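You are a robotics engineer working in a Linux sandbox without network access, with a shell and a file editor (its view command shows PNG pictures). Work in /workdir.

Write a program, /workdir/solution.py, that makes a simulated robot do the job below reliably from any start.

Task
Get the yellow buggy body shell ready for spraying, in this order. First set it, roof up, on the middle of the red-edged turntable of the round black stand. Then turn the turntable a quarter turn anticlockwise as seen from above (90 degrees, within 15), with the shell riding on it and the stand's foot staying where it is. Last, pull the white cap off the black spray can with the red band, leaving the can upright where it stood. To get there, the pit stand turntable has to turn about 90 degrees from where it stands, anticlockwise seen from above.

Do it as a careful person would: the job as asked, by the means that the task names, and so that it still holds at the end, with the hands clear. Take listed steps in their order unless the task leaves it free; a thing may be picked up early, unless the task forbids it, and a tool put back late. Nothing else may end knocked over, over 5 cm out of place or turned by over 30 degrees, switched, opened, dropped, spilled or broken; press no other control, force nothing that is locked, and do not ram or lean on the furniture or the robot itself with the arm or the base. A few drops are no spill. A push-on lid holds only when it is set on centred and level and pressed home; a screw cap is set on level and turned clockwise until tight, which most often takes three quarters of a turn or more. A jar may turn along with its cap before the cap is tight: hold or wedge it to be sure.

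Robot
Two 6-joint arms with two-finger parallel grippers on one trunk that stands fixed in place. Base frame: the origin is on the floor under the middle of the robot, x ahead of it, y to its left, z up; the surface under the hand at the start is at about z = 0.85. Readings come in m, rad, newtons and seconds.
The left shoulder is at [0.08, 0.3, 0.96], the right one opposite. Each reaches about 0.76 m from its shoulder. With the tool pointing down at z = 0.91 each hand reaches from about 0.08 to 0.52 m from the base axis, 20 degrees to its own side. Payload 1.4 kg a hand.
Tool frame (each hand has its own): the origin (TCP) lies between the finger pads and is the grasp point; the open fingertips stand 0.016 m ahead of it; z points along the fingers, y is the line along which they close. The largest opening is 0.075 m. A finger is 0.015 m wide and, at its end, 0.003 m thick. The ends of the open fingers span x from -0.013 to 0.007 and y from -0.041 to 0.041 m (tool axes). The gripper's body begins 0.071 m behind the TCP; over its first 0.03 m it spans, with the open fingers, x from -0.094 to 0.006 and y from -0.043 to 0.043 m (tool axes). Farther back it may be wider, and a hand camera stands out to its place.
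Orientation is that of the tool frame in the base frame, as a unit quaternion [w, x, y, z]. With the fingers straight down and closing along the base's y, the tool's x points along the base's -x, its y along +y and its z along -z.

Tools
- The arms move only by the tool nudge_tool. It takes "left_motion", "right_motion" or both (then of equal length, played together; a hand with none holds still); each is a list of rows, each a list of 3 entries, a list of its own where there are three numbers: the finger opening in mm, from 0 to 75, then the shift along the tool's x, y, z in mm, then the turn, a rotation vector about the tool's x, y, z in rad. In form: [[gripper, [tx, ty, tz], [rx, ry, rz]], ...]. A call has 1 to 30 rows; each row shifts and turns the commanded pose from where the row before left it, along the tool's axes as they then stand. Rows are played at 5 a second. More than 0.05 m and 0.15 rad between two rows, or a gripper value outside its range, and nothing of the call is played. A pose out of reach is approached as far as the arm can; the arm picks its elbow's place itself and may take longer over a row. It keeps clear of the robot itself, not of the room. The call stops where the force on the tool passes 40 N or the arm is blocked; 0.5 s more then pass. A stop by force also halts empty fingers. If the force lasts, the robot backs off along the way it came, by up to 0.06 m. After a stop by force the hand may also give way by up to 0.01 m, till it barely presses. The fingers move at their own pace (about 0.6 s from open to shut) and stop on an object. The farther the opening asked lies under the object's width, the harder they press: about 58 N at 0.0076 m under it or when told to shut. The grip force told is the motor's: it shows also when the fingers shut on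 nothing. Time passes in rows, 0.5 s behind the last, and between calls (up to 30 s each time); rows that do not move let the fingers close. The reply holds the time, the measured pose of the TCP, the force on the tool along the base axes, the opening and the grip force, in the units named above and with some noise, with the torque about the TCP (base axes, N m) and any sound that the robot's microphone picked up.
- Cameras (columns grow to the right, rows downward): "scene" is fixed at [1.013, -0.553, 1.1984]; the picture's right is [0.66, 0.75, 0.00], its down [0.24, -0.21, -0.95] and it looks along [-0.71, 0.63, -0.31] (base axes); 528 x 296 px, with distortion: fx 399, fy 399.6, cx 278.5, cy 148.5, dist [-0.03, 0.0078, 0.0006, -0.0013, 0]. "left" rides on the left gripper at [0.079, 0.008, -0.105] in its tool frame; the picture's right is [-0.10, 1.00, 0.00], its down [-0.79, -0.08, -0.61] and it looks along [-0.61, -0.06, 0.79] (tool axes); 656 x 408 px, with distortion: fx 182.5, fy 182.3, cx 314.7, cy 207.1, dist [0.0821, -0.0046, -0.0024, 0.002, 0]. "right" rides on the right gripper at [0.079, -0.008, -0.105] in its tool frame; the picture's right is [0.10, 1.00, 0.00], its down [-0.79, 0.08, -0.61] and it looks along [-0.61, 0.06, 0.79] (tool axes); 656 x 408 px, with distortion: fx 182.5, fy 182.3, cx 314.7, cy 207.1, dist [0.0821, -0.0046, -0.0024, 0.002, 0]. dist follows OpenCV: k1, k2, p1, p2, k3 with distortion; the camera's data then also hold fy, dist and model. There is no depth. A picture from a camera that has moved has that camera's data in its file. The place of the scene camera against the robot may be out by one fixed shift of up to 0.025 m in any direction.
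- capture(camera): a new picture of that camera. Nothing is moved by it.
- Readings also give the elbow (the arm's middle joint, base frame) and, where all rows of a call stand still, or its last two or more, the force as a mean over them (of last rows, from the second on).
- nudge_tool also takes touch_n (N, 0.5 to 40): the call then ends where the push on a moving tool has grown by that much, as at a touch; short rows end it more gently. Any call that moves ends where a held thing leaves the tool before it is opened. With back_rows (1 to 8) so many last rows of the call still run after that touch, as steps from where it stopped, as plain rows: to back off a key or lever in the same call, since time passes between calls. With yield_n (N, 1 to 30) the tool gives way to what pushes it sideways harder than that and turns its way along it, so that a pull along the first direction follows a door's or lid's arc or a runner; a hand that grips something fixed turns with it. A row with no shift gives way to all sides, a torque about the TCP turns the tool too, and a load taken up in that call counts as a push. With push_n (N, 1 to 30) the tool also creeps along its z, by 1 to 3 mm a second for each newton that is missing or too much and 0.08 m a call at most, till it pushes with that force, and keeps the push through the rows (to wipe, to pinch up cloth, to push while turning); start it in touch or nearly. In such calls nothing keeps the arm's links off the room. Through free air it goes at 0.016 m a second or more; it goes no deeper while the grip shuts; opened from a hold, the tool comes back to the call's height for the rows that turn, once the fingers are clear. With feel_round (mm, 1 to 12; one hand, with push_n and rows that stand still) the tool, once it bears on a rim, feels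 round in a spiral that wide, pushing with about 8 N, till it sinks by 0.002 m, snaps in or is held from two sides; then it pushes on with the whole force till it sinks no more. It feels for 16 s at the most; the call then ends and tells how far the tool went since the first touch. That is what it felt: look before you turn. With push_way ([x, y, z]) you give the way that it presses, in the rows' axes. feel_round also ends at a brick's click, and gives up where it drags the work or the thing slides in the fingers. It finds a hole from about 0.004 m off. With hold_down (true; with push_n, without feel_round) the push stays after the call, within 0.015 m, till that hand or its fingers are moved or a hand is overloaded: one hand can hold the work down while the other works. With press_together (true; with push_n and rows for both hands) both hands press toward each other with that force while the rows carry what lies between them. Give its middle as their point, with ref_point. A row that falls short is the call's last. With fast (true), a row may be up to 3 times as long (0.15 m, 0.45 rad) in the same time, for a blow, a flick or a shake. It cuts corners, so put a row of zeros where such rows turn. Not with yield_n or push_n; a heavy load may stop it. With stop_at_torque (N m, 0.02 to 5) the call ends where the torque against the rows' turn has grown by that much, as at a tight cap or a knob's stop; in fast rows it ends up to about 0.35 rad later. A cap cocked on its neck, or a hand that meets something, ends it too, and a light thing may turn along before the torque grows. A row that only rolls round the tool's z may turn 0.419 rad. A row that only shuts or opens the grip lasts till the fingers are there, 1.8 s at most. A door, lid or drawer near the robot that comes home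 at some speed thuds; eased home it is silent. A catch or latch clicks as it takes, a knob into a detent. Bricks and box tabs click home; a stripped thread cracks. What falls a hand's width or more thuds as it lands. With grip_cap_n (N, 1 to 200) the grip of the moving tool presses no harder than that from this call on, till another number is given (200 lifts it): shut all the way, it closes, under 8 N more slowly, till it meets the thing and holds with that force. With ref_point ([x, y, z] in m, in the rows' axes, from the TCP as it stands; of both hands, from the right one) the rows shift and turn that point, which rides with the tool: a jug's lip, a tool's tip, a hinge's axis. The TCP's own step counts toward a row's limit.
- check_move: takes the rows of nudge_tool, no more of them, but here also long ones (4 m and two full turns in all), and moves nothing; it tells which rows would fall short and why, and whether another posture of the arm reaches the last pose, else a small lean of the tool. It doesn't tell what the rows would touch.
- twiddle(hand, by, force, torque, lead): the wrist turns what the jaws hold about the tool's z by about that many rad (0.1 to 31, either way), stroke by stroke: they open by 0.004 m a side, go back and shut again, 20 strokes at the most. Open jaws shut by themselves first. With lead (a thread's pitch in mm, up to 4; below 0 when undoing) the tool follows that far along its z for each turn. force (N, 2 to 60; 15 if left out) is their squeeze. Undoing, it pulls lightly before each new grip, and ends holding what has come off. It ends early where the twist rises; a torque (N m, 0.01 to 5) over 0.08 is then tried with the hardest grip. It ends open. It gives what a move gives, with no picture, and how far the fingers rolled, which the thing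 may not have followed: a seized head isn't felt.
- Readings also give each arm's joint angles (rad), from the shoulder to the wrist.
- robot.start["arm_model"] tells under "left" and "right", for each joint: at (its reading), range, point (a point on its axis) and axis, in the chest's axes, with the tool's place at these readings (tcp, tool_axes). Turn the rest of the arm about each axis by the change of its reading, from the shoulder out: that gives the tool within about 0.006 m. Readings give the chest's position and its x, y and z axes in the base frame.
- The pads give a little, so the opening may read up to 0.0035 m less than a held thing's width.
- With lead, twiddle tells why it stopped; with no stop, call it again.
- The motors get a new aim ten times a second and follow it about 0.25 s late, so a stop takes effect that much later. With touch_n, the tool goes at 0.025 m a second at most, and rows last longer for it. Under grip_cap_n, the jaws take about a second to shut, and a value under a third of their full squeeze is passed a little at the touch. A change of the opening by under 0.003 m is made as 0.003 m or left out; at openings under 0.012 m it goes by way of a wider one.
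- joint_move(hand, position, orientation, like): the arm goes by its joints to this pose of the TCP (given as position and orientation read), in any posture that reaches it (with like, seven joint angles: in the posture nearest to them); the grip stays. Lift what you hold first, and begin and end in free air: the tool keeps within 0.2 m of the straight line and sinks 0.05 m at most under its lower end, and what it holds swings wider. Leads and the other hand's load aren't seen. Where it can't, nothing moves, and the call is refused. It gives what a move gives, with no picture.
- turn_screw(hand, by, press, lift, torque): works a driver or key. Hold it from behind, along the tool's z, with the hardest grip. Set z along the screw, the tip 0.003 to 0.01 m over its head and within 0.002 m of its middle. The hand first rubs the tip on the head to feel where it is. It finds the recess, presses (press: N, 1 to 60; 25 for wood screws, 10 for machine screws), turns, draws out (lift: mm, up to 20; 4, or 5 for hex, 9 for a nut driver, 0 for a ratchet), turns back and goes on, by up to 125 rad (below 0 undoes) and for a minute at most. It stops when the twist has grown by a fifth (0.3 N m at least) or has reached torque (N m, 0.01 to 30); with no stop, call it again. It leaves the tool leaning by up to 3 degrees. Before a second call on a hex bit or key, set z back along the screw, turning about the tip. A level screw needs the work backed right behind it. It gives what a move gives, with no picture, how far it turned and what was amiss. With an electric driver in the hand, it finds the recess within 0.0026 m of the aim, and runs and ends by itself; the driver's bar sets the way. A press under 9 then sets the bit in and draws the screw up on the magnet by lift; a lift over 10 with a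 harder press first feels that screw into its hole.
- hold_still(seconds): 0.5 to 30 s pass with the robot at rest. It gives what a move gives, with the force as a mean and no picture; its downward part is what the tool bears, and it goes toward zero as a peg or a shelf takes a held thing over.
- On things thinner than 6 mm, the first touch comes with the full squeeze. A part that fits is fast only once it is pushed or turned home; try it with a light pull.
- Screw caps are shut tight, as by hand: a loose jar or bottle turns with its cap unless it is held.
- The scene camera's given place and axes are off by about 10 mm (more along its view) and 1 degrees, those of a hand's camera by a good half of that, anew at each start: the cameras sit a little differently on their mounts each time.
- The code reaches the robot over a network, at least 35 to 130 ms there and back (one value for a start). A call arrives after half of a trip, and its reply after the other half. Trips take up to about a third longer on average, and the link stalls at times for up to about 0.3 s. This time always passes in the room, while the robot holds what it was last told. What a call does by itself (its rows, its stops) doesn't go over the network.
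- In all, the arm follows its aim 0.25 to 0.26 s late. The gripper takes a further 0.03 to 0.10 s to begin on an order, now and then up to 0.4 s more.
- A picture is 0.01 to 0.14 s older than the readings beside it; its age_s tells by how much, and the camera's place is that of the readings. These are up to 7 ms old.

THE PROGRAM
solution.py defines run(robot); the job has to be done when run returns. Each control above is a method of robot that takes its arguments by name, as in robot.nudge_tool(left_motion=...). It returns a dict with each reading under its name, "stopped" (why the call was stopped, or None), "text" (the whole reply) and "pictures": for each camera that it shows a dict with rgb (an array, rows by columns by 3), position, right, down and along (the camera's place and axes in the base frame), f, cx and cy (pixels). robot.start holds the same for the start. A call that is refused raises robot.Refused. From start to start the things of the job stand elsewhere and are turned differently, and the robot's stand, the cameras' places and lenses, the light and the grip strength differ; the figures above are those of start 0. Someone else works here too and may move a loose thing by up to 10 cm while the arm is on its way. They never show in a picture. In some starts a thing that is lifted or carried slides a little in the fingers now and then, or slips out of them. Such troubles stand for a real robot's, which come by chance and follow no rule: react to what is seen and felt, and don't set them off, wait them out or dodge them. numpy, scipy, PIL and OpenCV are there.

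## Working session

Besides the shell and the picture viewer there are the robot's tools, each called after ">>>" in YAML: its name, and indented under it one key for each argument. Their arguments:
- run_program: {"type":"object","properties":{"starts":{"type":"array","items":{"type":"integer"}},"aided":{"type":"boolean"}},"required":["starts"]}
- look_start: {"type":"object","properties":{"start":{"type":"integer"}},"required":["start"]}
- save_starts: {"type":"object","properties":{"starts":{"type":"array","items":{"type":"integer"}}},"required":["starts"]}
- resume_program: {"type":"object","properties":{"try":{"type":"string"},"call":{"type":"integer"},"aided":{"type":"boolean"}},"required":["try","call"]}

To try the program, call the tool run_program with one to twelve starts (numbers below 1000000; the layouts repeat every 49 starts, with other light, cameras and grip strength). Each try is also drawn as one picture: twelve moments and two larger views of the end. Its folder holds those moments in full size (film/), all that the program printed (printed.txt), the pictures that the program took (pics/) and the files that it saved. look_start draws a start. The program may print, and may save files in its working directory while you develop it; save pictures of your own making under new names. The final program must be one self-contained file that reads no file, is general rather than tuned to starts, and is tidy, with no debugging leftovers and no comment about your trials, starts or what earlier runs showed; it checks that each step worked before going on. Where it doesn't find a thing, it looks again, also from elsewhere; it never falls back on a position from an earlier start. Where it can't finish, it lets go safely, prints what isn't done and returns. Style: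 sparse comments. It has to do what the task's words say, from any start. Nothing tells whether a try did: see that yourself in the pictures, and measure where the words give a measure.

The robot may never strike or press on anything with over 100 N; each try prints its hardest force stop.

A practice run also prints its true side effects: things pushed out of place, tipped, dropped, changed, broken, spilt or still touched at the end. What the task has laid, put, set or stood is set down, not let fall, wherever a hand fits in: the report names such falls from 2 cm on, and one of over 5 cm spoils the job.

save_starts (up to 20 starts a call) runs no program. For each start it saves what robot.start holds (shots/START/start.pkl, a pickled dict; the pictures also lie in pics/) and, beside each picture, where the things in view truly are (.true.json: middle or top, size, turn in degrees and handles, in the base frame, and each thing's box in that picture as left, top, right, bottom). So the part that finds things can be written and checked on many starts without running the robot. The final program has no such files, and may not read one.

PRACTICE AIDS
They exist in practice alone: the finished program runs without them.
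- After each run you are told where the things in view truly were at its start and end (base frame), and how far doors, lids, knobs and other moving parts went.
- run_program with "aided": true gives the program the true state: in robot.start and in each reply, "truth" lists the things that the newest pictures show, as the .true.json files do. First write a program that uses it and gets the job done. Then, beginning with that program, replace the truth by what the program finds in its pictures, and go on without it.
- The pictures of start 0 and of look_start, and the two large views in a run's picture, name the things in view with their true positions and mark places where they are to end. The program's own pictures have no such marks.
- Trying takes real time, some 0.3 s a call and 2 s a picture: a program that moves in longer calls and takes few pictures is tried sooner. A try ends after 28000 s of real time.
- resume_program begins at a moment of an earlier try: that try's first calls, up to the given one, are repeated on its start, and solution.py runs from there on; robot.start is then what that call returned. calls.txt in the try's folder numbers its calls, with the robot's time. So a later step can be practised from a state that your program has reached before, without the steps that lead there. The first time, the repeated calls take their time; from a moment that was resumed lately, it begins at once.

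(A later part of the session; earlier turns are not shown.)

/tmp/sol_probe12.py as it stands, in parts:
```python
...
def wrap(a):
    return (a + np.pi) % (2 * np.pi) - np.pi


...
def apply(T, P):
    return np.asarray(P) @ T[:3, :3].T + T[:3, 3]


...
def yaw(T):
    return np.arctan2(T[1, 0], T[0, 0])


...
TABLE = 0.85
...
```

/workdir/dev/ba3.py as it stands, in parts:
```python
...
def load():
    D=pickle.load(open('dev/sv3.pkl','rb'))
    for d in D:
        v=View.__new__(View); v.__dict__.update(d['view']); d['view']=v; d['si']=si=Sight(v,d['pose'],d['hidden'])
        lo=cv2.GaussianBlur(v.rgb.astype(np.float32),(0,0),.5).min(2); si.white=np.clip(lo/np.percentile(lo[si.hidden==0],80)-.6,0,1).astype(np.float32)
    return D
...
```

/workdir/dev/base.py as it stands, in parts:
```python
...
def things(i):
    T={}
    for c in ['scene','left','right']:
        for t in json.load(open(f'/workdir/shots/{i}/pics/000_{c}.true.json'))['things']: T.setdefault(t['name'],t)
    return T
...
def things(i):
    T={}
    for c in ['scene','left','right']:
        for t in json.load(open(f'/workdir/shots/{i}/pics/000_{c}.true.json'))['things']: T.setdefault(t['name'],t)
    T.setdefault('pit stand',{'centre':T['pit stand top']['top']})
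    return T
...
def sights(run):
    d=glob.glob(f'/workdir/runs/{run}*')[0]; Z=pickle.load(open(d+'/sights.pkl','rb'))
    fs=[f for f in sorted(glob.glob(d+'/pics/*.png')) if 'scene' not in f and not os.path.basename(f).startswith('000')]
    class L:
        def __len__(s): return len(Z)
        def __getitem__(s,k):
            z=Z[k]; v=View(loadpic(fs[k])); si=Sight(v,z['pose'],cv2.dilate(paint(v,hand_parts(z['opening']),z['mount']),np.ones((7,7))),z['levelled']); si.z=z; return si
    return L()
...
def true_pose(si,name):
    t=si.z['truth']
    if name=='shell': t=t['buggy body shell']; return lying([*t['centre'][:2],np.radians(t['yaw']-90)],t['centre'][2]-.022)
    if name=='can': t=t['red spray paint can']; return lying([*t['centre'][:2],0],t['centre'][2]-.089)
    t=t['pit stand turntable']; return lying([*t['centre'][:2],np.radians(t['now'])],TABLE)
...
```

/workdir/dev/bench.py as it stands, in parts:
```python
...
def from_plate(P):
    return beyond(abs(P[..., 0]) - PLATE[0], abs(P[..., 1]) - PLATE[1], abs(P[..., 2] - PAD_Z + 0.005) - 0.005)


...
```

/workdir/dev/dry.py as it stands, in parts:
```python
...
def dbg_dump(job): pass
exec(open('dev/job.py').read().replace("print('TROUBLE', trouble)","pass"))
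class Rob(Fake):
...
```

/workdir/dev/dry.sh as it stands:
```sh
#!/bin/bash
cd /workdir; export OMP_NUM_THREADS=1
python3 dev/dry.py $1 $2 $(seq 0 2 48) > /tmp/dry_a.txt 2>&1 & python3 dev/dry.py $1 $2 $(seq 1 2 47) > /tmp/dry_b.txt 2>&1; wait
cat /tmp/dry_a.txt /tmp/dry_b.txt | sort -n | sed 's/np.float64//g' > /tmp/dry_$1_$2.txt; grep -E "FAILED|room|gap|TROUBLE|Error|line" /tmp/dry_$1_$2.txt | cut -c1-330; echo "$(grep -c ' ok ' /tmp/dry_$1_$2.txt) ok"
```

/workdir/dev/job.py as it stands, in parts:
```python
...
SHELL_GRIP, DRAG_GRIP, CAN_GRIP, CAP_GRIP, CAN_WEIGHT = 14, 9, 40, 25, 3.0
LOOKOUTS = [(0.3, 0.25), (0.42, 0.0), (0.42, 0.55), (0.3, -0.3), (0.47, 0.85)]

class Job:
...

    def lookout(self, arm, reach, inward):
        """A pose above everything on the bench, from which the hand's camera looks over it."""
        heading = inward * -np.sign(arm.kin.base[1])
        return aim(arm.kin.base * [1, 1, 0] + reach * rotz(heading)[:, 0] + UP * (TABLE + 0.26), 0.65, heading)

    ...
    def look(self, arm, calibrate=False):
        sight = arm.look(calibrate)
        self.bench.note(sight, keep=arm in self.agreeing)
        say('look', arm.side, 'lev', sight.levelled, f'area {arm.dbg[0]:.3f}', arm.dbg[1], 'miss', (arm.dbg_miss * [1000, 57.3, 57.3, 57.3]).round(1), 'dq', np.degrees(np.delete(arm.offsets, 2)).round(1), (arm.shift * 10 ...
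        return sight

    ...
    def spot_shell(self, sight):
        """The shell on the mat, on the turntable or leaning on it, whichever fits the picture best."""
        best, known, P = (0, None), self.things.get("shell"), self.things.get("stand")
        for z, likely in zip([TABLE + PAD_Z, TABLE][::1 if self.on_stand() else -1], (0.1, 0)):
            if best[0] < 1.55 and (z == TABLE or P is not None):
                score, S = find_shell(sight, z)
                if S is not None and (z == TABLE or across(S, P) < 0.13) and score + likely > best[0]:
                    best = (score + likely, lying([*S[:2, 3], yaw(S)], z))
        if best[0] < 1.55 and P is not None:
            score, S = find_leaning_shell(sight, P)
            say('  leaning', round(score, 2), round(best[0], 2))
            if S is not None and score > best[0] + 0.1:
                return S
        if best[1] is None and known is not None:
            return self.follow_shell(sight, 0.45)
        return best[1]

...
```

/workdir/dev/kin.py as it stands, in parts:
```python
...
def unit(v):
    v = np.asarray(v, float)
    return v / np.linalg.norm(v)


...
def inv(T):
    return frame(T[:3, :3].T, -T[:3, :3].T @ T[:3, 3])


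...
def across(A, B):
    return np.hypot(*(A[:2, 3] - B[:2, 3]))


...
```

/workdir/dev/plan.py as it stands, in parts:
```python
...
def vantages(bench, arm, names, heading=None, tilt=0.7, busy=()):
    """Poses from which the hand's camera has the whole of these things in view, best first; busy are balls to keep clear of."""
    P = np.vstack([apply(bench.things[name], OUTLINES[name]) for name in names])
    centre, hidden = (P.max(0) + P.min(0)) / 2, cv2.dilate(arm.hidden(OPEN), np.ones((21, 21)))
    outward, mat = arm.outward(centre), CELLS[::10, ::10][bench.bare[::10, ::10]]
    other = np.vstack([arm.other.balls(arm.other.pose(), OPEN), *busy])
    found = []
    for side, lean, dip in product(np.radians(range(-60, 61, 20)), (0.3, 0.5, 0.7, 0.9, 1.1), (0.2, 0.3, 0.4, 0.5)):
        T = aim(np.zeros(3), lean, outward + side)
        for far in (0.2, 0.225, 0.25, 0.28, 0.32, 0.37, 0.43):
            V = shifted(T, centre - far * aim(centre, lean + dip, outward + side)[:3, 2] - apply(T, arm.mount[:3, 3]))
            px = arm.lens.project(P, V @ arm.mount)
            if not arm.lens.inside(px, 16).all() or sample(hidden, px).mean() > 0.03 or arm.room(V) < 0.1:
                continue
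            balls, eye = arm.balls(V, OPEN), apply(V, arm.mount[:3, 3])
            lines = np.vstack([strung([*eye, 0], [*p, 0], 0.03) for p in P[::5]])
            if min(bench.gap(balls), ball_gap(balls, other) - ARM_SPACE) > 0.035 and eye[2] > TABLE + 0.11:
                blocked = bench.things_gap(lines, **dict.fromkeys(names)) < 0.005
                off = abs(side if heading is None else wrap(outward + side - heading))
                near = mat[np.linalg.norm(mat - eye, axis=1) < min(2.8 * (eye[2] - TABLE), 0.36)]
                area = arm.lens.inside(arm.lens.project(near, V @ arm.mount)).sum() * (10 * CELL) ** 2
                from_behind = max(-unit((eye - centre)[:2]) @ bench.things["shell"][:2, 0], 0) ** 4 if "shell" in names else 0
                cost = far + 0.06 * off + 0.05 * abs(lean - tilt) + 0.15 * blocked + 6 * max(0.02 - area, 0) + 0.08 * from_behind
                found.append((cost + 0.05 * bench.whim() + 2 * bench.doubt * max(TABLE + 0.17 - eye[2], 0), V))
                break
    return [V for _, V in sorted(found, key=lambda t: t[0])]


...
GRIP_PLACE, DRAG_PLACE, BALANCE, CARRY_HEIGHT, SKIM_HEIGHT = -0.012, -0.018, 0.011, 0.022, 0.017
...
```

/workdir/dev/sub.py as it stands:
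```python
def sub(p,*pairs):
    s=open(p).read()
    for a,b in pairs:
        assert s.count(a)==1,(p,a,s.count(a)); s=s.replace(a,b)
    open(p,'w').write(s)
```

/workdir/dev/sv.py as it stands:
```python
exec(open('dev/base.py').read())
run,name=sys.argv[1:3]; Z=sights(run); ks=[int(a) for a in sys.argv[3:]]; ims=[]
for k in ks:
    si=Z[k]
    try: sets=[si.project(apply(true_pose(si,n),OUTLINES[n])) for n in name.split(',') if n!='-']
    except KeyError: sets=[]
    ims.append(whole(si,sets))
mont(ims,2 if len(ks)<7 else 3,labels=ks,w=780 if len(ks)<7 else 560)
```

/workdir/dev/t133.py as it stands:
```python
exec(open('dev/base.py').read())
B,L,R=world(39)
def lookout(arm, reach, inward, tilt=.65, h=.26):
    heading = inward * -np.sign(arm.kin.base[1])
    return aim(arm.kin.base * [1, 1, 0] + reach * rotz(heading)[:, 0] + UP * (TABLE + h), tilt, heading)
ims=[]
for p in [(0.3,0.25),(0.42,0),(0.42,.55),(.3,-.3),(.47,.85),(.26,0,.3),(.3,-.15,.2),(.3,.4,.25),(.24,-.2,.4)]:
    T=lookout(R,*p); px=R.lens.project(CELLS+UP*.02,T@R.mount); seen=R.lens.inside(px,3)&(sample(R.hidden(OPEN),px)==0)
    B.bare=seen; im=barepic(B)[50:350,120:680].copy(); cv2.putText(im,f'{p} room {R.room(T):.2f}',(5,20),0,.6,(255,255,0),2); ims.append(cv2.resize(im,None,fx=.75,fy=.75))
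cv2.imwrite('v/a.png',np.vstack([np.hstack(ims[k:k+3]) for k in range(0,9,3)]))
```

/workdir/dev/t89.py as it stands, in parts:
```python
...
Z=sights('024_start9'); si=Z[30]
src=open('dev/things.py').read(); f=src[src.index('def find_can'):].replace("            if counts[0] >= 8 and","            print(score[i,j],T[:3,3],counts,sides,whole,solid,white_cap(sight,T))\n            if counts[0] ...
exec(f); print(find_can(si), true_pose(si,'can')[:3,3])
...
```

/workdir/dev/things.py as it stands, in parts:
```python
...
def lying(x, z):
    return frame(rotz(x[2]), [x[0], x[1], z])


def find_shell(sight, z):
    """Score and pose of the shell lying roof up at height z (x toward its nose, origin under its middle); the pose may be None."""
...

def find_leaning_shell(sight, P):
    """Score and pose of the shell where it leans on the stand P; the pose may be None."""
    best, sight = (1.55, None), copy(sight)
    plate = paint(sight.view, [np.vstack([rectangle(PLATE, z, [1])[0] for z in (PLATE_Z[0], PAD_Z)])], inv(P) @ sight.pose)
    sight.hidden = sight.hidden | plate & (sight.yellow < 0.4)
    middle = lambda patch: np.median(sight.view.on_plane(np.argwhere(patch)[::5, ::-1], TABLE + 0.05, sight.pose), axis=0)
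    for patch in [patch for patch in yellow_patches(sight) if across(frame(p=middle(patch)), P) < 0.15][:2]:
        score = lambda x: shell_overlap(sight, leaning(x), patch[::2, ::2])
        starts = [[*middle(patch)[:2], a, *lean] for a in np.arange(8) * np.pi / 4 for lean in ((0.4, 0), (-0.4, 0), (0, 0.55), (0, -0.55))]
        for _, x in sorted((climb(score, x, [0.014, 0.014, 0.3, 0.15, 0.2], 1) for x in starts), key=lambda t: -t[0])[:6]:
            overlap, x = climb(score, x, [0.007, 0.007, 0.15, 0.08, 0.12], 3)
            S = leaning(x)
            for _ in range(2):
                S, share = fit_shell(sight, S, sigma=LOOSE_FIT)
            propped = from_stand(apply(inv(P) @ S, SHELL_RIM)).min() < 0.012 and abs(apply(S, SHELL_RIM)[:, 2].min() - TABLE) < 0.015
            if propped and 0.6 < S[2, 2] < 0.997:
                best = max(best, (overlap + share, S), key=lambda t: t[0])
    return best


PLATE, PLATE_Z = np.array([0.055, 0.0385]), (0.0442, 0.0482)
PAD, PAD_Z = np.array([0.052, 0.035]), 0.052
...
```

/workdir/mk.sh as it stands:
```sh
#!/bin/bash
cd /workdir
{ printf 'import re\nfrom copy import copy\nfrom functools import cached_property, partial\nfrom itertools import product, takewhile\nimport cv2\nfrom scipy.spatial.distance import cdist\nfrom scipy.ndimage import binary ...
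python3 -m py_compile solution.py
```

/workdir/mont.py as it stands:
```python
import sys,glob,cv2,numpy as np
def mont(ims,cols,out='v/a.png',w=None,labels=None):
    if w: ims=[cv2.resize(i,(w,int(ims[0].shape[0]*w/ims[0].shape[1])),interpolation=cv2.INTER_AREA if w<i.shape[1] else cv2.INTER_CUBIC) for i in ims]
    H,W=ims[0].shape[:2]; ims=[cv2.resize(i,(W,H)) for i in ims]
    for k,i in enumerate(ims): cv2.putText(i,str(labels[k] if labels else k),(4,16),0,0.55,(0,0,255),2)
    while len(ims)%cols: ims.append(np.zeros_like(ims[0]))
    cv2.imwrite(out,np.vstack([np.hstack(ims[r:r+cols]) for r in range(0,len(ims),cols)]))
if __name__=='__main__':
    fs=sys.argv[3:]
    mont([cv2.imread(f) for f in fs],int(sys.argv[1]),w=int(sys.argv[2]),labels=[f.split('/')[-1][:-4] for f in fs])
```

View /workdir/v/a.png

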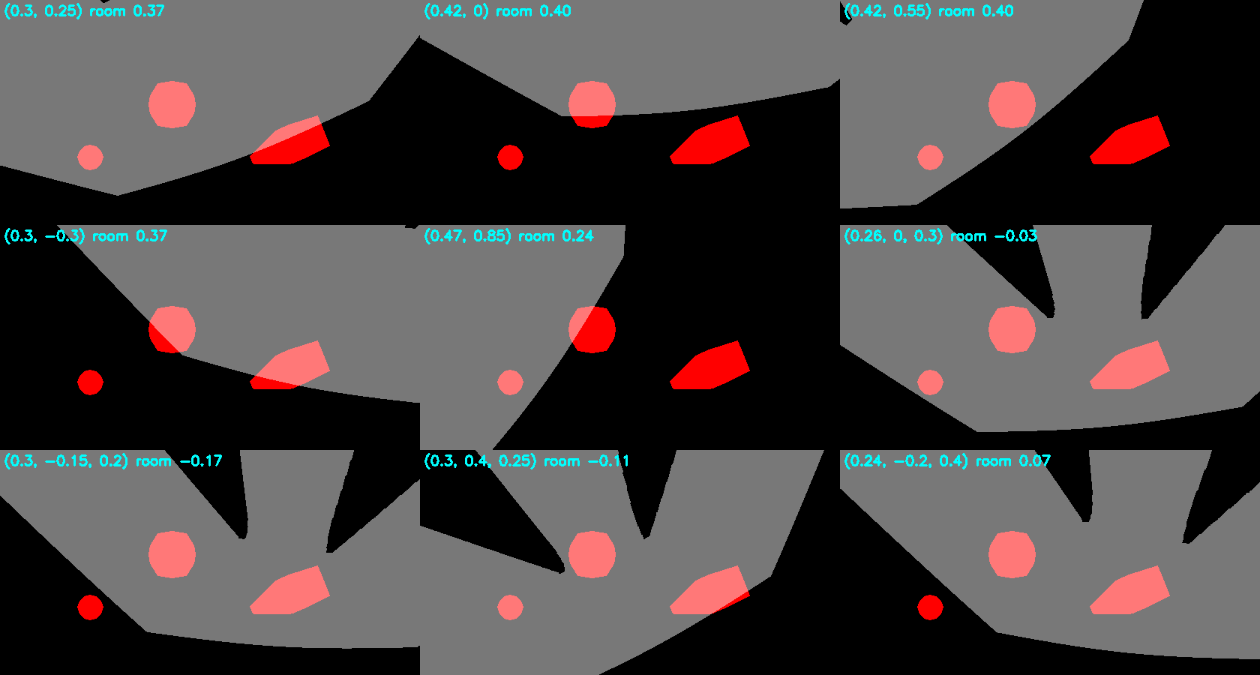

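```bash
cd /workdir; export OMP_NUM_THREADS=1; python3 - <<'EOF'
import sys; sys.path.insert(0,'dev')
from sub import sub
sub('dev/job.py',
("LOOKOUTS = [(0.3, 0.25), (0.42, 0.0), (0.42, 0.55), (0.3, -0.3), (0.47, 0.85)]","LOOKOUTS = [(0.3, 0.25), (0.23, -0.1, 0.5), (0.42, 0.0), (0.42, 0.55), (0.3, -0.3), (0.47, 0.85)]"),
("def lookout(self, arm, reach, inward):","def lookout(self, arm, reach, inward, tilt=0.65):"),
("UP * (TABLE + 0.26), 0.65, heading)","UP * (TABLE + 0.26), tilt, heading)"))
EOF
sed -i 's/^for p in .*/for p in [(.23,-.1,.5),(.23,0,.5),(.25,-.1,.45)]*3:/' dev/t133.py; python3 dev/t133.py; python3 -c "
import cv2; cv2.imwrite('v/a.png',cv2.imread('v/a.png')[:225])"; cat dev/probe12.py; cat dev/t111.py
```

```text
_DROPS = []
def dbg_drop(self, high, over):
    arm = self.right
    if len(_DROPS) < 3 and across(high, over) > 0.1:
        rng = np.random.default_rng(len(_DROPS) + int(1e4 * abs(self.robot.start['right_force'][0]) + 1e3 * abs(self.robot.start['left_force'][1])))
        d = rng.uniform(0.03, 0.15); _DROPS.append(d)
        arm.push_on(between(high, over, max(1 - d / across(high, over), 0.1)), step=0.02)
        z = (arm.pose() @ self.loads['right'][1])[2, 3] - TABLE - PAD_Z
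        arm.fingers(60); arm.push_on(raised(arm.pose(), 0.03)); arm.fingers(0)
        _note_truth(self.robot.capture(camera='scene')); a, b = _tr('shell'), _tr('stand')
        print('dropped at', round(d, 3), 'h', round(z, 3), 'tail' if heading_of(inv(self.loads['right'][1])) ** 2 > 2 else 'nose', 'to', (1000 * (a[0] - b[0])).round(), 'yaw', round(a[1]), 'tilt', a[2], 'plate', b[1])
        raise Failed('test drop')
def run(robot):
    job = Job(robot)
    try:
        job.attempt(job.survey); job.attempt(job.set_shell, 6)
    except Failed as e: print('FAILED', e)
exec(open('dev/base.py').read())
run = sys.argv[1]; Z = sights(run); ims = []; ks = [int(a) for a in sys.argv[2:]]
for k in ks:
    si = Z[k]; P = true_pose(si, 'stand'); t = si.z['truth']['buggy body shell']; t0 = time.time()
    sc, S = find_leaning_shell(si, P); dt = time.time() - t0
    flat = [round(find_shell(si, z)[0], 2) for z in (TABLE, TABLE + PAD_Z)]
    if S is None: print(k, si.z['side'], 'none', flat, f'{dt:.1f}s'); ims.append(whole(si)); continue
    e = Rotation.from_matrix(S[:3, :3]).as_euler('ZYX', degrees=True)
    print(k, si.z['side'], f'score {sc:.2f} flat {flat} err', (1000 * (apply(S, [0, 0, 0.022]) - t['centre'])).round(1), 'ypr', e.round(), 'true', t['yaw'] - 90, t['tilt'], f'{dt:.1f}s')
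    ims.append(whole(si, [si.project(apply(S, OUTLINES['shell']))]))
mont(ims[:12], 3, labels=ks[:12], w=560)
```

View /workdir/v/a.png

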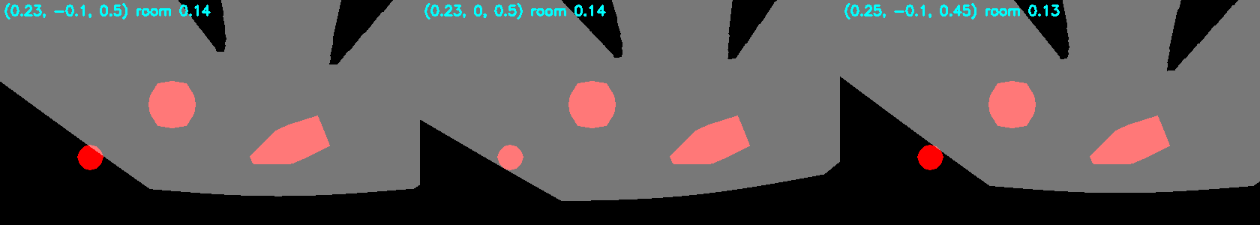

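```bash
cd /workdir; export OMP_NUM_THREADS=1; cat runs/046_start3/printed.txt; grep -vE "spot (can|stand)|SEND" runs/046_start3/log.txt | sed -E 's/ lev.*//' | sed -n '14,90p' | cut -c1-120
```

```text
TROUBLE a move was stopped: stopped in row 12 (right hand): the held thing left the tool; the commanded pose is now the measured one
dropped at 0.13 h 0.012 tail to [ -33. -144.  -17.] yaw -100 tilt 9 plate -0.6
TROUBLE test drop
dropped at 0.143 h 0.016 tail to [ -55. -155.  -25.] yaw -108 tilt 0 plate -1.8
TROUBLE test drop
dropped at 0.049 h 0.022 tail to [-40. -52.  10.] yaw -120 tilt 21 plate -1.6
TROUBLE test drop
TROUBLE the shell is no longer where it was seen
TROUBLE the shell is no longer where it was seen
FAILED the shell is no longer where it was seen
TROUBLE a move was stopped: stopped in row 12 (right hand): the held thing left the tool; the commanded pose is now the 
DUMP 1
#7 look right
  spot shell [ 0.623  -0.1404  0.85  ] -133.7 | err [-1.   5.6] 0.3 tilt 0
#8 look right
#9 look right
  spot shell [ 0.622 -0.142  0.85 ] -133.5 | err [-2.  4.] 0.5 tilt 0
plan [  62. -129.] None
#10 look left
#11 look right
follow share 0.78 shift [-1.1  0.2  0.6] 0.3
  spot shell [ 0.6228 -0.1413  0.85  ] -133.2 | err [-1.2  4.7] 0.8 tilt 0
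pinched dz -5.4 right t 93.3 p [ 0.6308 -0.1339  0.8871] lead [-1.2  0.5 -6.6] F [-3.1  0.4  2.2] op 0.045 
TROUBLE test drop
DUMP 2
#12 look right
  leaning 1.55 1.49
  spot shell [ 0.5948 -0.1431  0.85  ] -106.6 | err [7.8 0.9] -6.6 tilt 9
#13 look right
#14 look right
  leaning 1.55 1.48
  spot shell [ 0.5919 -0.145   0.85  ] -105.5 | err [ 4.9 -1. ] -5.5 tilt 9
plan [  53. -128.] None
#15 look left
#16 look right
follow share 0.45 shift [ -4.9 -10.5   0.8] 0.2
  spot shell [ 0.5831 -0.1375  0.85  ] -105.3 | err [-3.9  6.5] -5.3 tilt 9
pinched dz -5.1 right t 155.8 p [ 0.5894 -0.1268  0.8874] lead [ -5.4  -2.5 -16.1] F [-3.1  0.   1.5] op 0.0454 
TROUBLE test drop
DUMP 3
#17 look right
  spot shell [ 0.5633 -0.1527  0.85  ] -108.8 | err [-1.7  2.3] -0.8 tilt 0
#18 look right
#19 look right
#20 look right
  spot shell [ 0.5625 -0.1538  0.85  ] -108.2 | err [-2.5  1.2] -0.2 tilt 0
plan [  56. -131.] None
#21 look left
#22 look right
follow share 0.8 shift [-2.2 -1.1  0.9] -0.5
  spot shell [ 0.5622 -0.1514  0.85  ] -108.6 | err [-2.8  3.6] -0.6 tilt 0
pinched dz -5.9 right t 207.7 p [ 0.5651 -0.1398  0.8866] lead [-0.6 -1.4 -0. ] F [3.9 0.9 0.9] op 0.0456 
TROUBLE test drop
DUMP 4
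#23 look right
  leaning 1.55 1.44
  spot shell [ 0.5675 -0.0577  0.902 ] -123.4 | err [-12.5  -5.7] -3.4 tilt 21
counts [[0, 14], [1, 12]] dyaw 30.4 match 0.2 7
OFFSET [-73.8  -2.4]
TRUE OFFSET [-65.    8.6] rel 62 tilt 21
plan [  56. -131.] None
#24 look left
  leaning 1.68 0
  spot shell [ 0.5738 -0.0356  0.8858] -116.1 | err [-6.2 16.4] 3.9 tilt 21
#25 look right
follow share 0.22 shift [ 8.  -6.8 -0.1] -3.3
  spot shell MISS
TROUBLE the shell is no longer where it was seen
DUMP 5
#26 look right
  leaning 1.55 1.35
  spot shell [ 0.5585 -0.0488  0.902 ] -131.7 | err [-21.5   3.2] -11.7 tilt 21
counts [[0, 3], [7, 10]] dyaw -8.6 match 0.0 33
OFFSET [-74.4   8.5]
TRUE OFFSET [-65.    8.6] rel 62 tilt 21
plan [  60. -139.] None
#27 look left
  leaning 1.69 0
  spot shell [ 0.5647 -0.0541  0.8887] -116.1 | err [-15.3  -2.1] 3.9 tilt 21
#28 look right
follow share 0.26 shift [ 9.1  2.  -0.5] -6.1
  spot shell MISS
TROUBLE the shell is no longer where it was seen
DUMP 6
```

```bash
cd /workdir; export OMP_NUM_THREADS=1; cat > dev/t134.py <<'EOF'
exec(open('dev/base.py').read())
import inspect
src=open('dev/things.py').read(); a=src.index('def find_leaning_shell'); b=src.index('PLATE, PLATE_Z')
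exec(src[a:b].replace('(1.55, None)','(0, None)'))
out=[]
for d in sorted(glob.glob('runs/04[1-7]_start*')):
    if not os.path.exists(d+'/sights.pkl'): continue
    Z=pickle.load(open(d+'/sights.pkl','rb')); log=open(d+'/log.txt').read()
    for m in re.finditer(r'#(\d+) look[^\n]*\n((?:[^#\n][^\n]*\n)*)',log):
        k=int(m[1]); t=Z[k]['truth'].get('buggy body shell')
        if t and 4<t['tilt']<70 and 'spot shell' in m[2]: out.append((os.path.basename(d),k,'follow' in m[2] and 'leaning' not in m[2]))
pickle.dump(out,open('dev/leanset.pkl','wb')); print(len(out),sum(o[2] for o in out)); print(out)
EOF
python3 dev/t134.py; python3 dev/t111.py 046_start3 12 14 16 23 24 25 26 27 28
```

```text
63 19
[('043_start0', 16, False), ('043_start0', 18, False), ('043_start0', 20, True), ('043_start2', 6, False), ('043_start2', 7, False), ('043_start2', 8, True), ('043_start2', 9, False), ('043_start2', 10, False), ('043_start2', 11, True), ('043_start2', 12, False), ('043_start2', 15, False), ('043_start2', 17, True), ('043_start23', 6, False), ('043_start23', 7, False), ('043_start23', 8, False), ('043_start23', 12, False), ('043_start23', 14, True), ('043_start4', 6, False), ('043_start4', 9, False), ('043_start4', 11, True), ('043_start6', 6, False), ('043_start6', 10, False), ('043_start6', 12, True), ('046_start13', 18, False), ('046_start13', 19, False), ('046_start13', 20, False), ('046_start13', 23, False), ('046_start13', 25, True), ('046_start13', 26, False), ('046_start13', 28, False), ('046_start13', 30, True), ('046_start13', 34, False), ('046_start13', 35, False), ('046_start13', 37, False), ('046_start13', 39, True), ('046_start20', 6, False), ('046_start20', 7, False), ('046_start20', 11, False), ('046_start20', 13, True), ('046_start26', 11, False), ('046_start26',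 12, False), ('046_start26', 13, True), ('046_start26', 14, False), ('046_start26', 15, False), ('046_start26', 16, True), ('046_start26', 17, False), ('046_start26', 20, False), ('046_start26', 22, True), ('046_start3', 12, False), ('046_start3', 14, False), ('046_start3', 16, True), ('046_start3', 23, False), ('046_start3', 24, False), ('046_start3', 25, True), ('046_start3', 26, False), ('046_start3', 27, False), ('046_start3', 28, True), ('046_start32', 6, False), ('046_start32', 9, False), ('046_start32', 11, True), ('046_start44', 6, False), ('046_start44', 9, False), ('046_start44', 11, True)]
12 right none [np.float64(1.49), 1.2] 0.1s
14 right none [np.float64(1.38), 1.2] 0.1s
16 right none [np.float64(1.23), 1.2] 0.1s
23 right none [1.2, np.float64(1.34)] 5.6s
24 left score 1.67 flat [1.2, 1.2] err [-10.    9.8  -0.6] ypr [-116.   21.    2.] true -120.0 21 5.2s
25 right none [1.2, 1.2] 5.0s
26 right none [np.float64(1.27), np.float64(1.25)] 5.2s
27 left score 1.70 flat [1.2, 1.2] err [-19.7  -6.6   3.1] ypr [-115.   22.    0.] true -120.0 21 4.8s
28 right score 1.69 flat [1.2, 1.2] err [-2.7  3.6  0.3] ypr [-120.   20.    2.] true -120.0 21 4.6s
```

View /workdir/v/a.png

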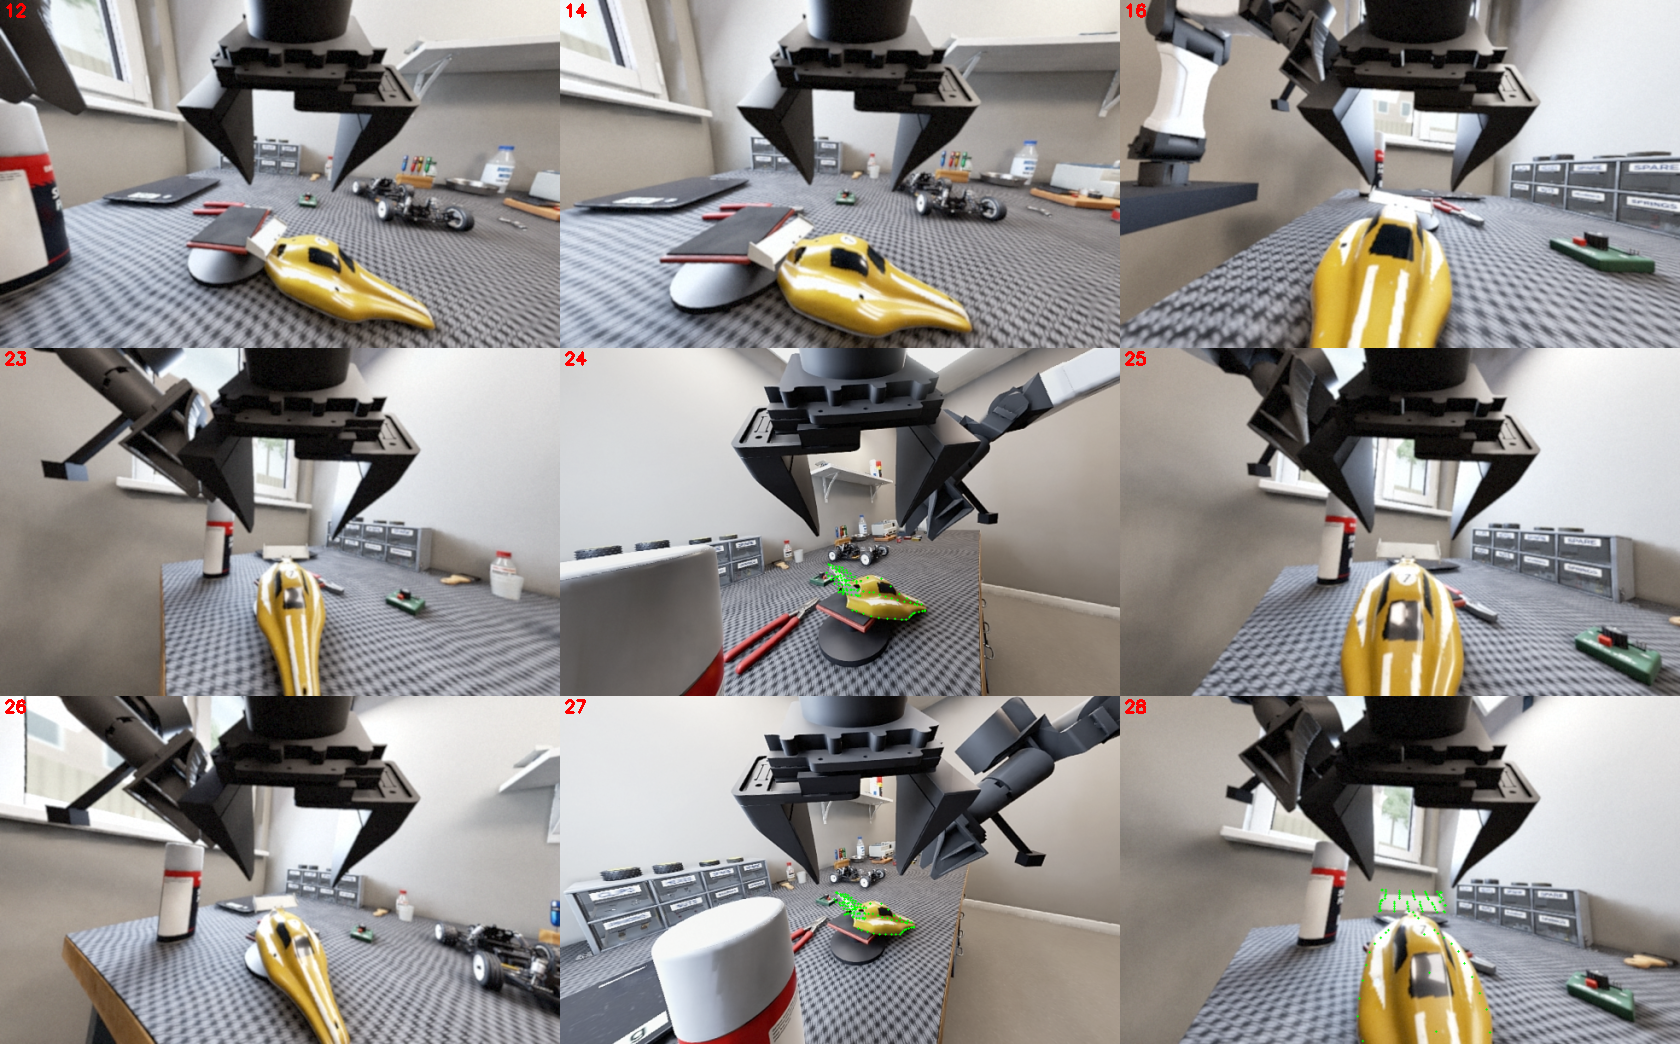

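```bash
cd /workdir; export OMP_NUM_THREADS=1; cat > dev/t135.py <<'EOF'
exec(open('dev/base.py').read())
src=open('dev/things.py').read(); a=src.index('def find_leaning_shell'); b=src.index('PLATE, PLATE_Z')
exec(re.sub(r'\(1\.\d+, None\)','(0, None)',src[a:b]))
items=[o for o in pickle.load(open('dev/leanset.pkl','rb')) if not o[2]][int(sys.argv[1])::2]
for run,k,_ in items:
    si=sights(run)[k]; P=true_pose(si,'stand'); t=si.z['truth']['buggy body shell']; t0=time.time()
    sc,S=find_leaning_shell(si,P); dt=time.time()-t0
    flat=' '.join(f'{find_shell(si,z)[0]:.2f}' for z in (TABLE,TABLE+PAD_Z))
    e='' if S is None else f"err {np.linalg.norm(1000*(apply(S,[0,0,0.022])-t['centre'])):.0f} dyaw {np.degrees(wrap(yaw(S)-np.radians(t['yaw']-90))):.0f} tilt {np.degrees(np.arccos(S[2,2])):.0f}"
    print(run[1:].replace('_start','/'),k,si.z['side'][0],f"true {t['tilt']} d{1000*np.hypot(*(t['centre']-P[:3,3])[:2]):.0f} | {sc:.2f} flat {flat}",e,flush=True)
EOF
python3 dev/t135.py 0 > /tmp/a.txt 2>&1 & python3 dev/t135.py 1 > /tmp/b.txt 2>&1; wait; cat /tmp/a.txt /tmp/b.txt | sort -k1,1 -k2n; sed -n '/^def shell_overlap/,/^def yellow/p' dev/things.py
```

```text
43/0 16 r true 31 d90 | 1.82 flat 1.20 1.26 err 4 dyaw -6 tilt 31
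43/0 18 r true 31 d90 | 1.84 flat 1.20 1.29 err 2 dyaw -7 tilt 30
43/2 6 r true 23 d90 | 1.45 flat 1.20 1.20 err 4 dyaw 2 tilt 23
43/2 7 r true 23 d90 | 1.64 flat 1.20 1.28 err 2 dyaw 1 tilt 27
43/2 9 r true 23 d90 | 1.53 flat 1.39 1.20 err 24 dyaw -4 tilt 39
43/2 10 r true 23 d90 | 1.65 flat 1.20 1.36 err 9 dyaw -0 tilt 30
43/2 12 r true 23 d90 | 1.66 flat 1.20 1.24 err 6 dyaw 0 tilt 22
43/2 15 r true 2 d2 | 1.13 flat 1.20 1.20 err 114 dyaw 154 tilt 33
43/23 6 r true 23 d90 | 1.45 flat 1.20 1.20 err 4 dyaw 2 tilt 23
43/23 7 r true 23 d90 | 1.64 flat 1.20 1.28 err 2 dyaw 1 tilt 27
43/23 8 r true 23 d90 | 1.71 flat 1.20 1.20 err 3 dyaw -1 tilt 26
43/23 12 r true 23 d90 | 1.66 flat 1.20 1.24 err 6 dyaw 0 tilt 22
43/4 6 r true 23 d58 | 1.42 flat 1.22 1.31 err 18 dyaw -6 tilt 46
43/4 9 r true 23 d58 | 1.83 flat 1.20 1.20 err 3 dyaw -2 tilt 23
43/6 6 r true 29 d50 | 1.90 flat 1.20 1.20 err 9 dyaw 2 tilt 29
43/6 10 r true 29 d50 | 1.27 flat 1.20 1.20 err 20 dyaw -7 tilt 24
46/13 18 r true 32 d63 | 1.50 flat 1.20 1.20 err 7 dyaw -4 tilt 30
46/13 19 r true 32 d63 | 1.49 flat 1.20 1.20 err 8 dyaw -4 tilt 31
46/13 20 r true 32 d63 | 1.86 flat 1.20 1.20 err 4 dyaw -4 tilt 32
46/13 23 r true 32 d63 | 1.65 flat 1.20 1.20 err 2 dyaw -7 tilt 32
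46/13 26 r true 38 d49 | 1.77 flat 1.20 1.20 err 2 dyaw -3 tilt 38
46/13 28 r true 38 d49 | 1.15 flat 1.20 1.20 err 6 dyaw 15 tilt 16
46/13 34 r true 40 d50 | 1.37 flat 1.20 1.20 err 5 dyaw 5 tilt 35
46/13 35 r true 40 d50 | 1.83 flat 1.20 1.20 err 6 dyaw 2 tilt 39
46/13 37 r true 40 d50 | 1.70 flat 1.20 1.20 err 3 dyaw 3 tilt 40
46/20 6 r true 31 d45 | 1.72 flat 1.20 1.21 err 2 dyaw 1 tilt 32
46/20 7 r true 31 d45 | 1.85 flat 1.20 1.20 err 7 dyaw 1 tilt 31
46/20 11 r true 31 d45 | 1.92 flat 1.20 1.20 err 6 dyaw 1 tilt 30
46/26 11 r true 23 d57 | 1.53 flat 1.23 1.28 err 6 dyaw -3 tilt 28
46/26 12 l true 23 d57 | 1.76 flat 1.27 1.20 err 10 dyaw 2 tilt 23
46/26 14 r true 23 d57 | 1.48 flat 1.20 1.20 err 14 dyaw -2 tilt 35
46/26 15 l true 23 d57 | 1.83 flat 1.20 1.20 err 18 dyaw -1 tilt 23
46/26 17 r true 23 d57 | 1.78 flat 1.20 1.25 err 3 dyaw -3 tilt 23
46/26 20 r true 23 d57 | 1.79 flat 1.24 1.24 err 2 dyaw -3 tilt 23
46/3 12 r true 9 d148 | 0.00 flat 1.49 1.20 
46/3 14 r true 9 d148 | 0.00 flat 1.38 1.20 
46/3 23 r true 21 d66 | 1.41 flat 1.20 1.34 err 28 dyaw 5 tilt 43
46/3 24 l true 21 d66 | 1.67 flat 1.20 1.20 err 14 dyaw 4 tilt 21
46/3 26 r true 21 d66 | 1.47 flat 1.27 1.25 err 17 dyaw -1 tilt 23
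46/3 27 l true 21 d66 | 1.70 flat 1.20 1.20 err 21 dyaw 5 tilt 22
46/32 6 r true 19 d114 | 1.83 flat 1.20 1.20 err 10 dyaw -1 tilt 18
46/32 9 r true 19 d114 | 1.41 flat 1.20 1.28 err 6 dyaw -3 tilt 20
46/44 6 r true 19 d113 | 1.78 flat 1.24 1.24 err 14 dyaw -0 tilt 19
46/44 9 r true 19 d113 | 1.77 flat 1.22 1.20 err 12 dyaw -0 tilt 19
def shell_overlap(sight, S, seen):
    """Share of agreement between the yellow patch and the shell's outline at pose S."""
    C = inv(S) @ sight.pose
    body = paint(sight.view, COARSE_HULL, C)[::2, ::2] > 0
    shown = paint(sight.view, WING + [OPEN_TAIL] * int(C[0, 3] < -0.09), C)[::2, ::2] + sight.hidden[::2, ::2] == 0
    return (seen & body & shown).sum() / max((seen & (shown | ~body) | body & shown).sum(), 1)


def yellow_patches(sight):
```

```bash
cd /workdir; export OMP_NUM_THREADS=1; python3 - <<'EOF'
import sys; sys.path.insert(0,'dev')
from sub import sub
sub('dev/things.py',("best, sight = (1.55, None), copy(sight)","best, sight = (1.2, None), copy(sight)"))
sub('dev/job.py',
('''                if S is not None and (z == TABLE or across(S, P) < 0.13) and score + likely > best[0]:
                    best = (score + likely, lying([*S[:2, 3], yaw(S)], z))
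''','''                borne = S is not None and (z == TABLE or from_plate(apply(inv(P) @ S, [-BALANCE, 0, -0.005])) < 0.005)
                if borne and score + likely > best[0]:
                    best = (score + likely, lying([*S[:2, 3], yaw(S)], z))
'''),
('''            if S is not None and score > best[0] + 0.1:
                return S
''','''            if S is not None and score > best[0] + 0.05:
                best = (score, S if score > 1.55 else None)
'''))
sub('dev/plan.py',
('''                from_behind = max(-unit((eye - centre)[:2]) @ bench.things["shell"][:2, 0], 0) ** 4 if "shell" in names else 0
                cost = far + 0.06 * off + 0.05 * abs(lean - tilt) + 0.15 * blocked + 6 * max(0.02 - area, 0) + 0.08 * from_behind
''','''                end_on = unit((eye - centre)[:2]) @ bench.things["shell"][:2, 0] if "shell" in names else 0
                cost = far + 0.06 * off + 0.05 * abs(lean - tilt) + 0.15 * blocked + 6 * max(0.02 - area, 0)
                cost += 0.08 * min(end_on, 0) ** 4 + 0.12 * bench.doubt * end_on ** 2
'''))
EOF
sed -n '/def spot_shell/,/def spot_stand/p' dev/job.py; grep -n "^def apply" -A3 dev/kin.py; python3 dev/sv.py 042_start1055 - 12 14 16 18 2>&1 | tail -3; grep -nE "TROUBLE|spot shell" runs/042_start1055/log.txt | cut -c1-110 | head -30
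```

```text
    def spot_shell(self, sight):
        """The shell on the mat, on the turntable or leaning on it, whichever fits the picture best."""
        best, known, P = (0, None), self.things.get("shell"), self.things.get("stand")
        for z, likely in zip([TABLE + PAD_Z, TABLE][::1 if self.on_stand() else -1], (0.1, 0)):
            if best[0] < 1.55 and (z == TABLE or P is not None):
                score, S = find_shell(sight, z)
                borne = S is not None and (z == TABLE or from_plate(apply(inv(P) @ S, [-BALANCE, 0, -0.005])) < 0.005)
                if borne and score + likely > best[0]:
                    best = (score + likely, lying([*S[:2, 3], yaw(S)], z))
        if best[0] < 1.55 and P is not None:
            score, S = find_leaning_shell(sight, P)
            say('  leaning', round(score, 2), round(best[0], 2))
            if S is not None and score > best[0] + 0.05:
                best = (score, S if score > 1.55 else None)
        if best[1] is None and known is not None:
            return self.follow_shell(sight, 0.45)
        return best[1]

    def follow_shell(self, sight, least):
        """The shell's pose if the picture shows it about where it is thought to be, or else None."""
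        S = self.things["shell"]
        F, share = track_shell(sight, S, sigma=LOOSE_FIT) if self.leans() else track_shell(sight, S)
        say('follow share', round(share, 2), 'shift', (1000 * (inv(S) @ F)[:3, 3]).round(1), np.degrees(yaw(inv(S) @ F)).round(1))
        if share < least or across(F, S) > 0.015 or abs(yaw(inv(S) @ F)) > 0.15:
            return None
        return F if self.leans() else lying([*F[:2, 3], yaw(F)], S[2, 3])

    def spot_stand(self, sight):
43:def apply(T, P):
44-    return np.asarray(P) @ T[:3, :3].T + T[:3, 3]
45-
46-
7:  spot shell [ 0.5575 -0.3024  0.85  ] 113.5 
13:  spot shell [ 0.5598 -0.3074  0.85  ] 113.8 
19:  spot shell [ 0.5578 -0.3047  0.85  ] 113.8 
22:TROUBLE a move was stopped: stopped in row 10 (right hand): the held thing left the tool; the commanded pos
27:  spot shell MISS
29:  spot shell [ 0.5582 -0.2685  0.85  ] 143.8 
31:  spot shell [ 0.558  -0.2703  0.85  ] 143.8 
36:  spot shell [ 0.5586 -0.2695  0.85  ] 144.1 
42:  spot shell [ 0.5556 -0.2676  0.85  ] 143.6 
45:TROUBLE a move was stopped: stopped in row 16 (right hand): the held thing left the tool; the commanded pos
50:  spot shell MISS
54:  spot shell MISS
58:  spot shell MISS
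62:  spot shell MISS
65:  spot shell [ 0.5757 -0.2061  0.902 ] 165.7 
69:  spot shell MISS
73:  spot shell MISS
76:  spot shell [ 0.625  -0.2567  0.85  ] -178.4 
79:  spot shell [ 0.6213 -0.2743  0.85  ] 174.1 
85:  spot shell [ 0.6191 -0.2661  0.85  ] 179.5 
91:  spot shell MISS
92:TROUBLE the shell is no longer where it was seen
99:  spot shell [ 0.6183 -0.2638  0.85  ] 179.8 
105:  spot shell MISS
106:TROUBLE the shell is no longer where it was seen
```

```bash
cd /workdir; export OMP_NUM_THREADS=1; ./mk.sh job; dev/dry.sh 4 -
```

```text
9  ok 175s cpu 10 gap ((-0.005), 'left', ['survey', 'rise']) ['plan None drag']
16  ok 167s cpu 7 gap ((0.002), 'left', ['survey', 'rise']) 
49 ok
```

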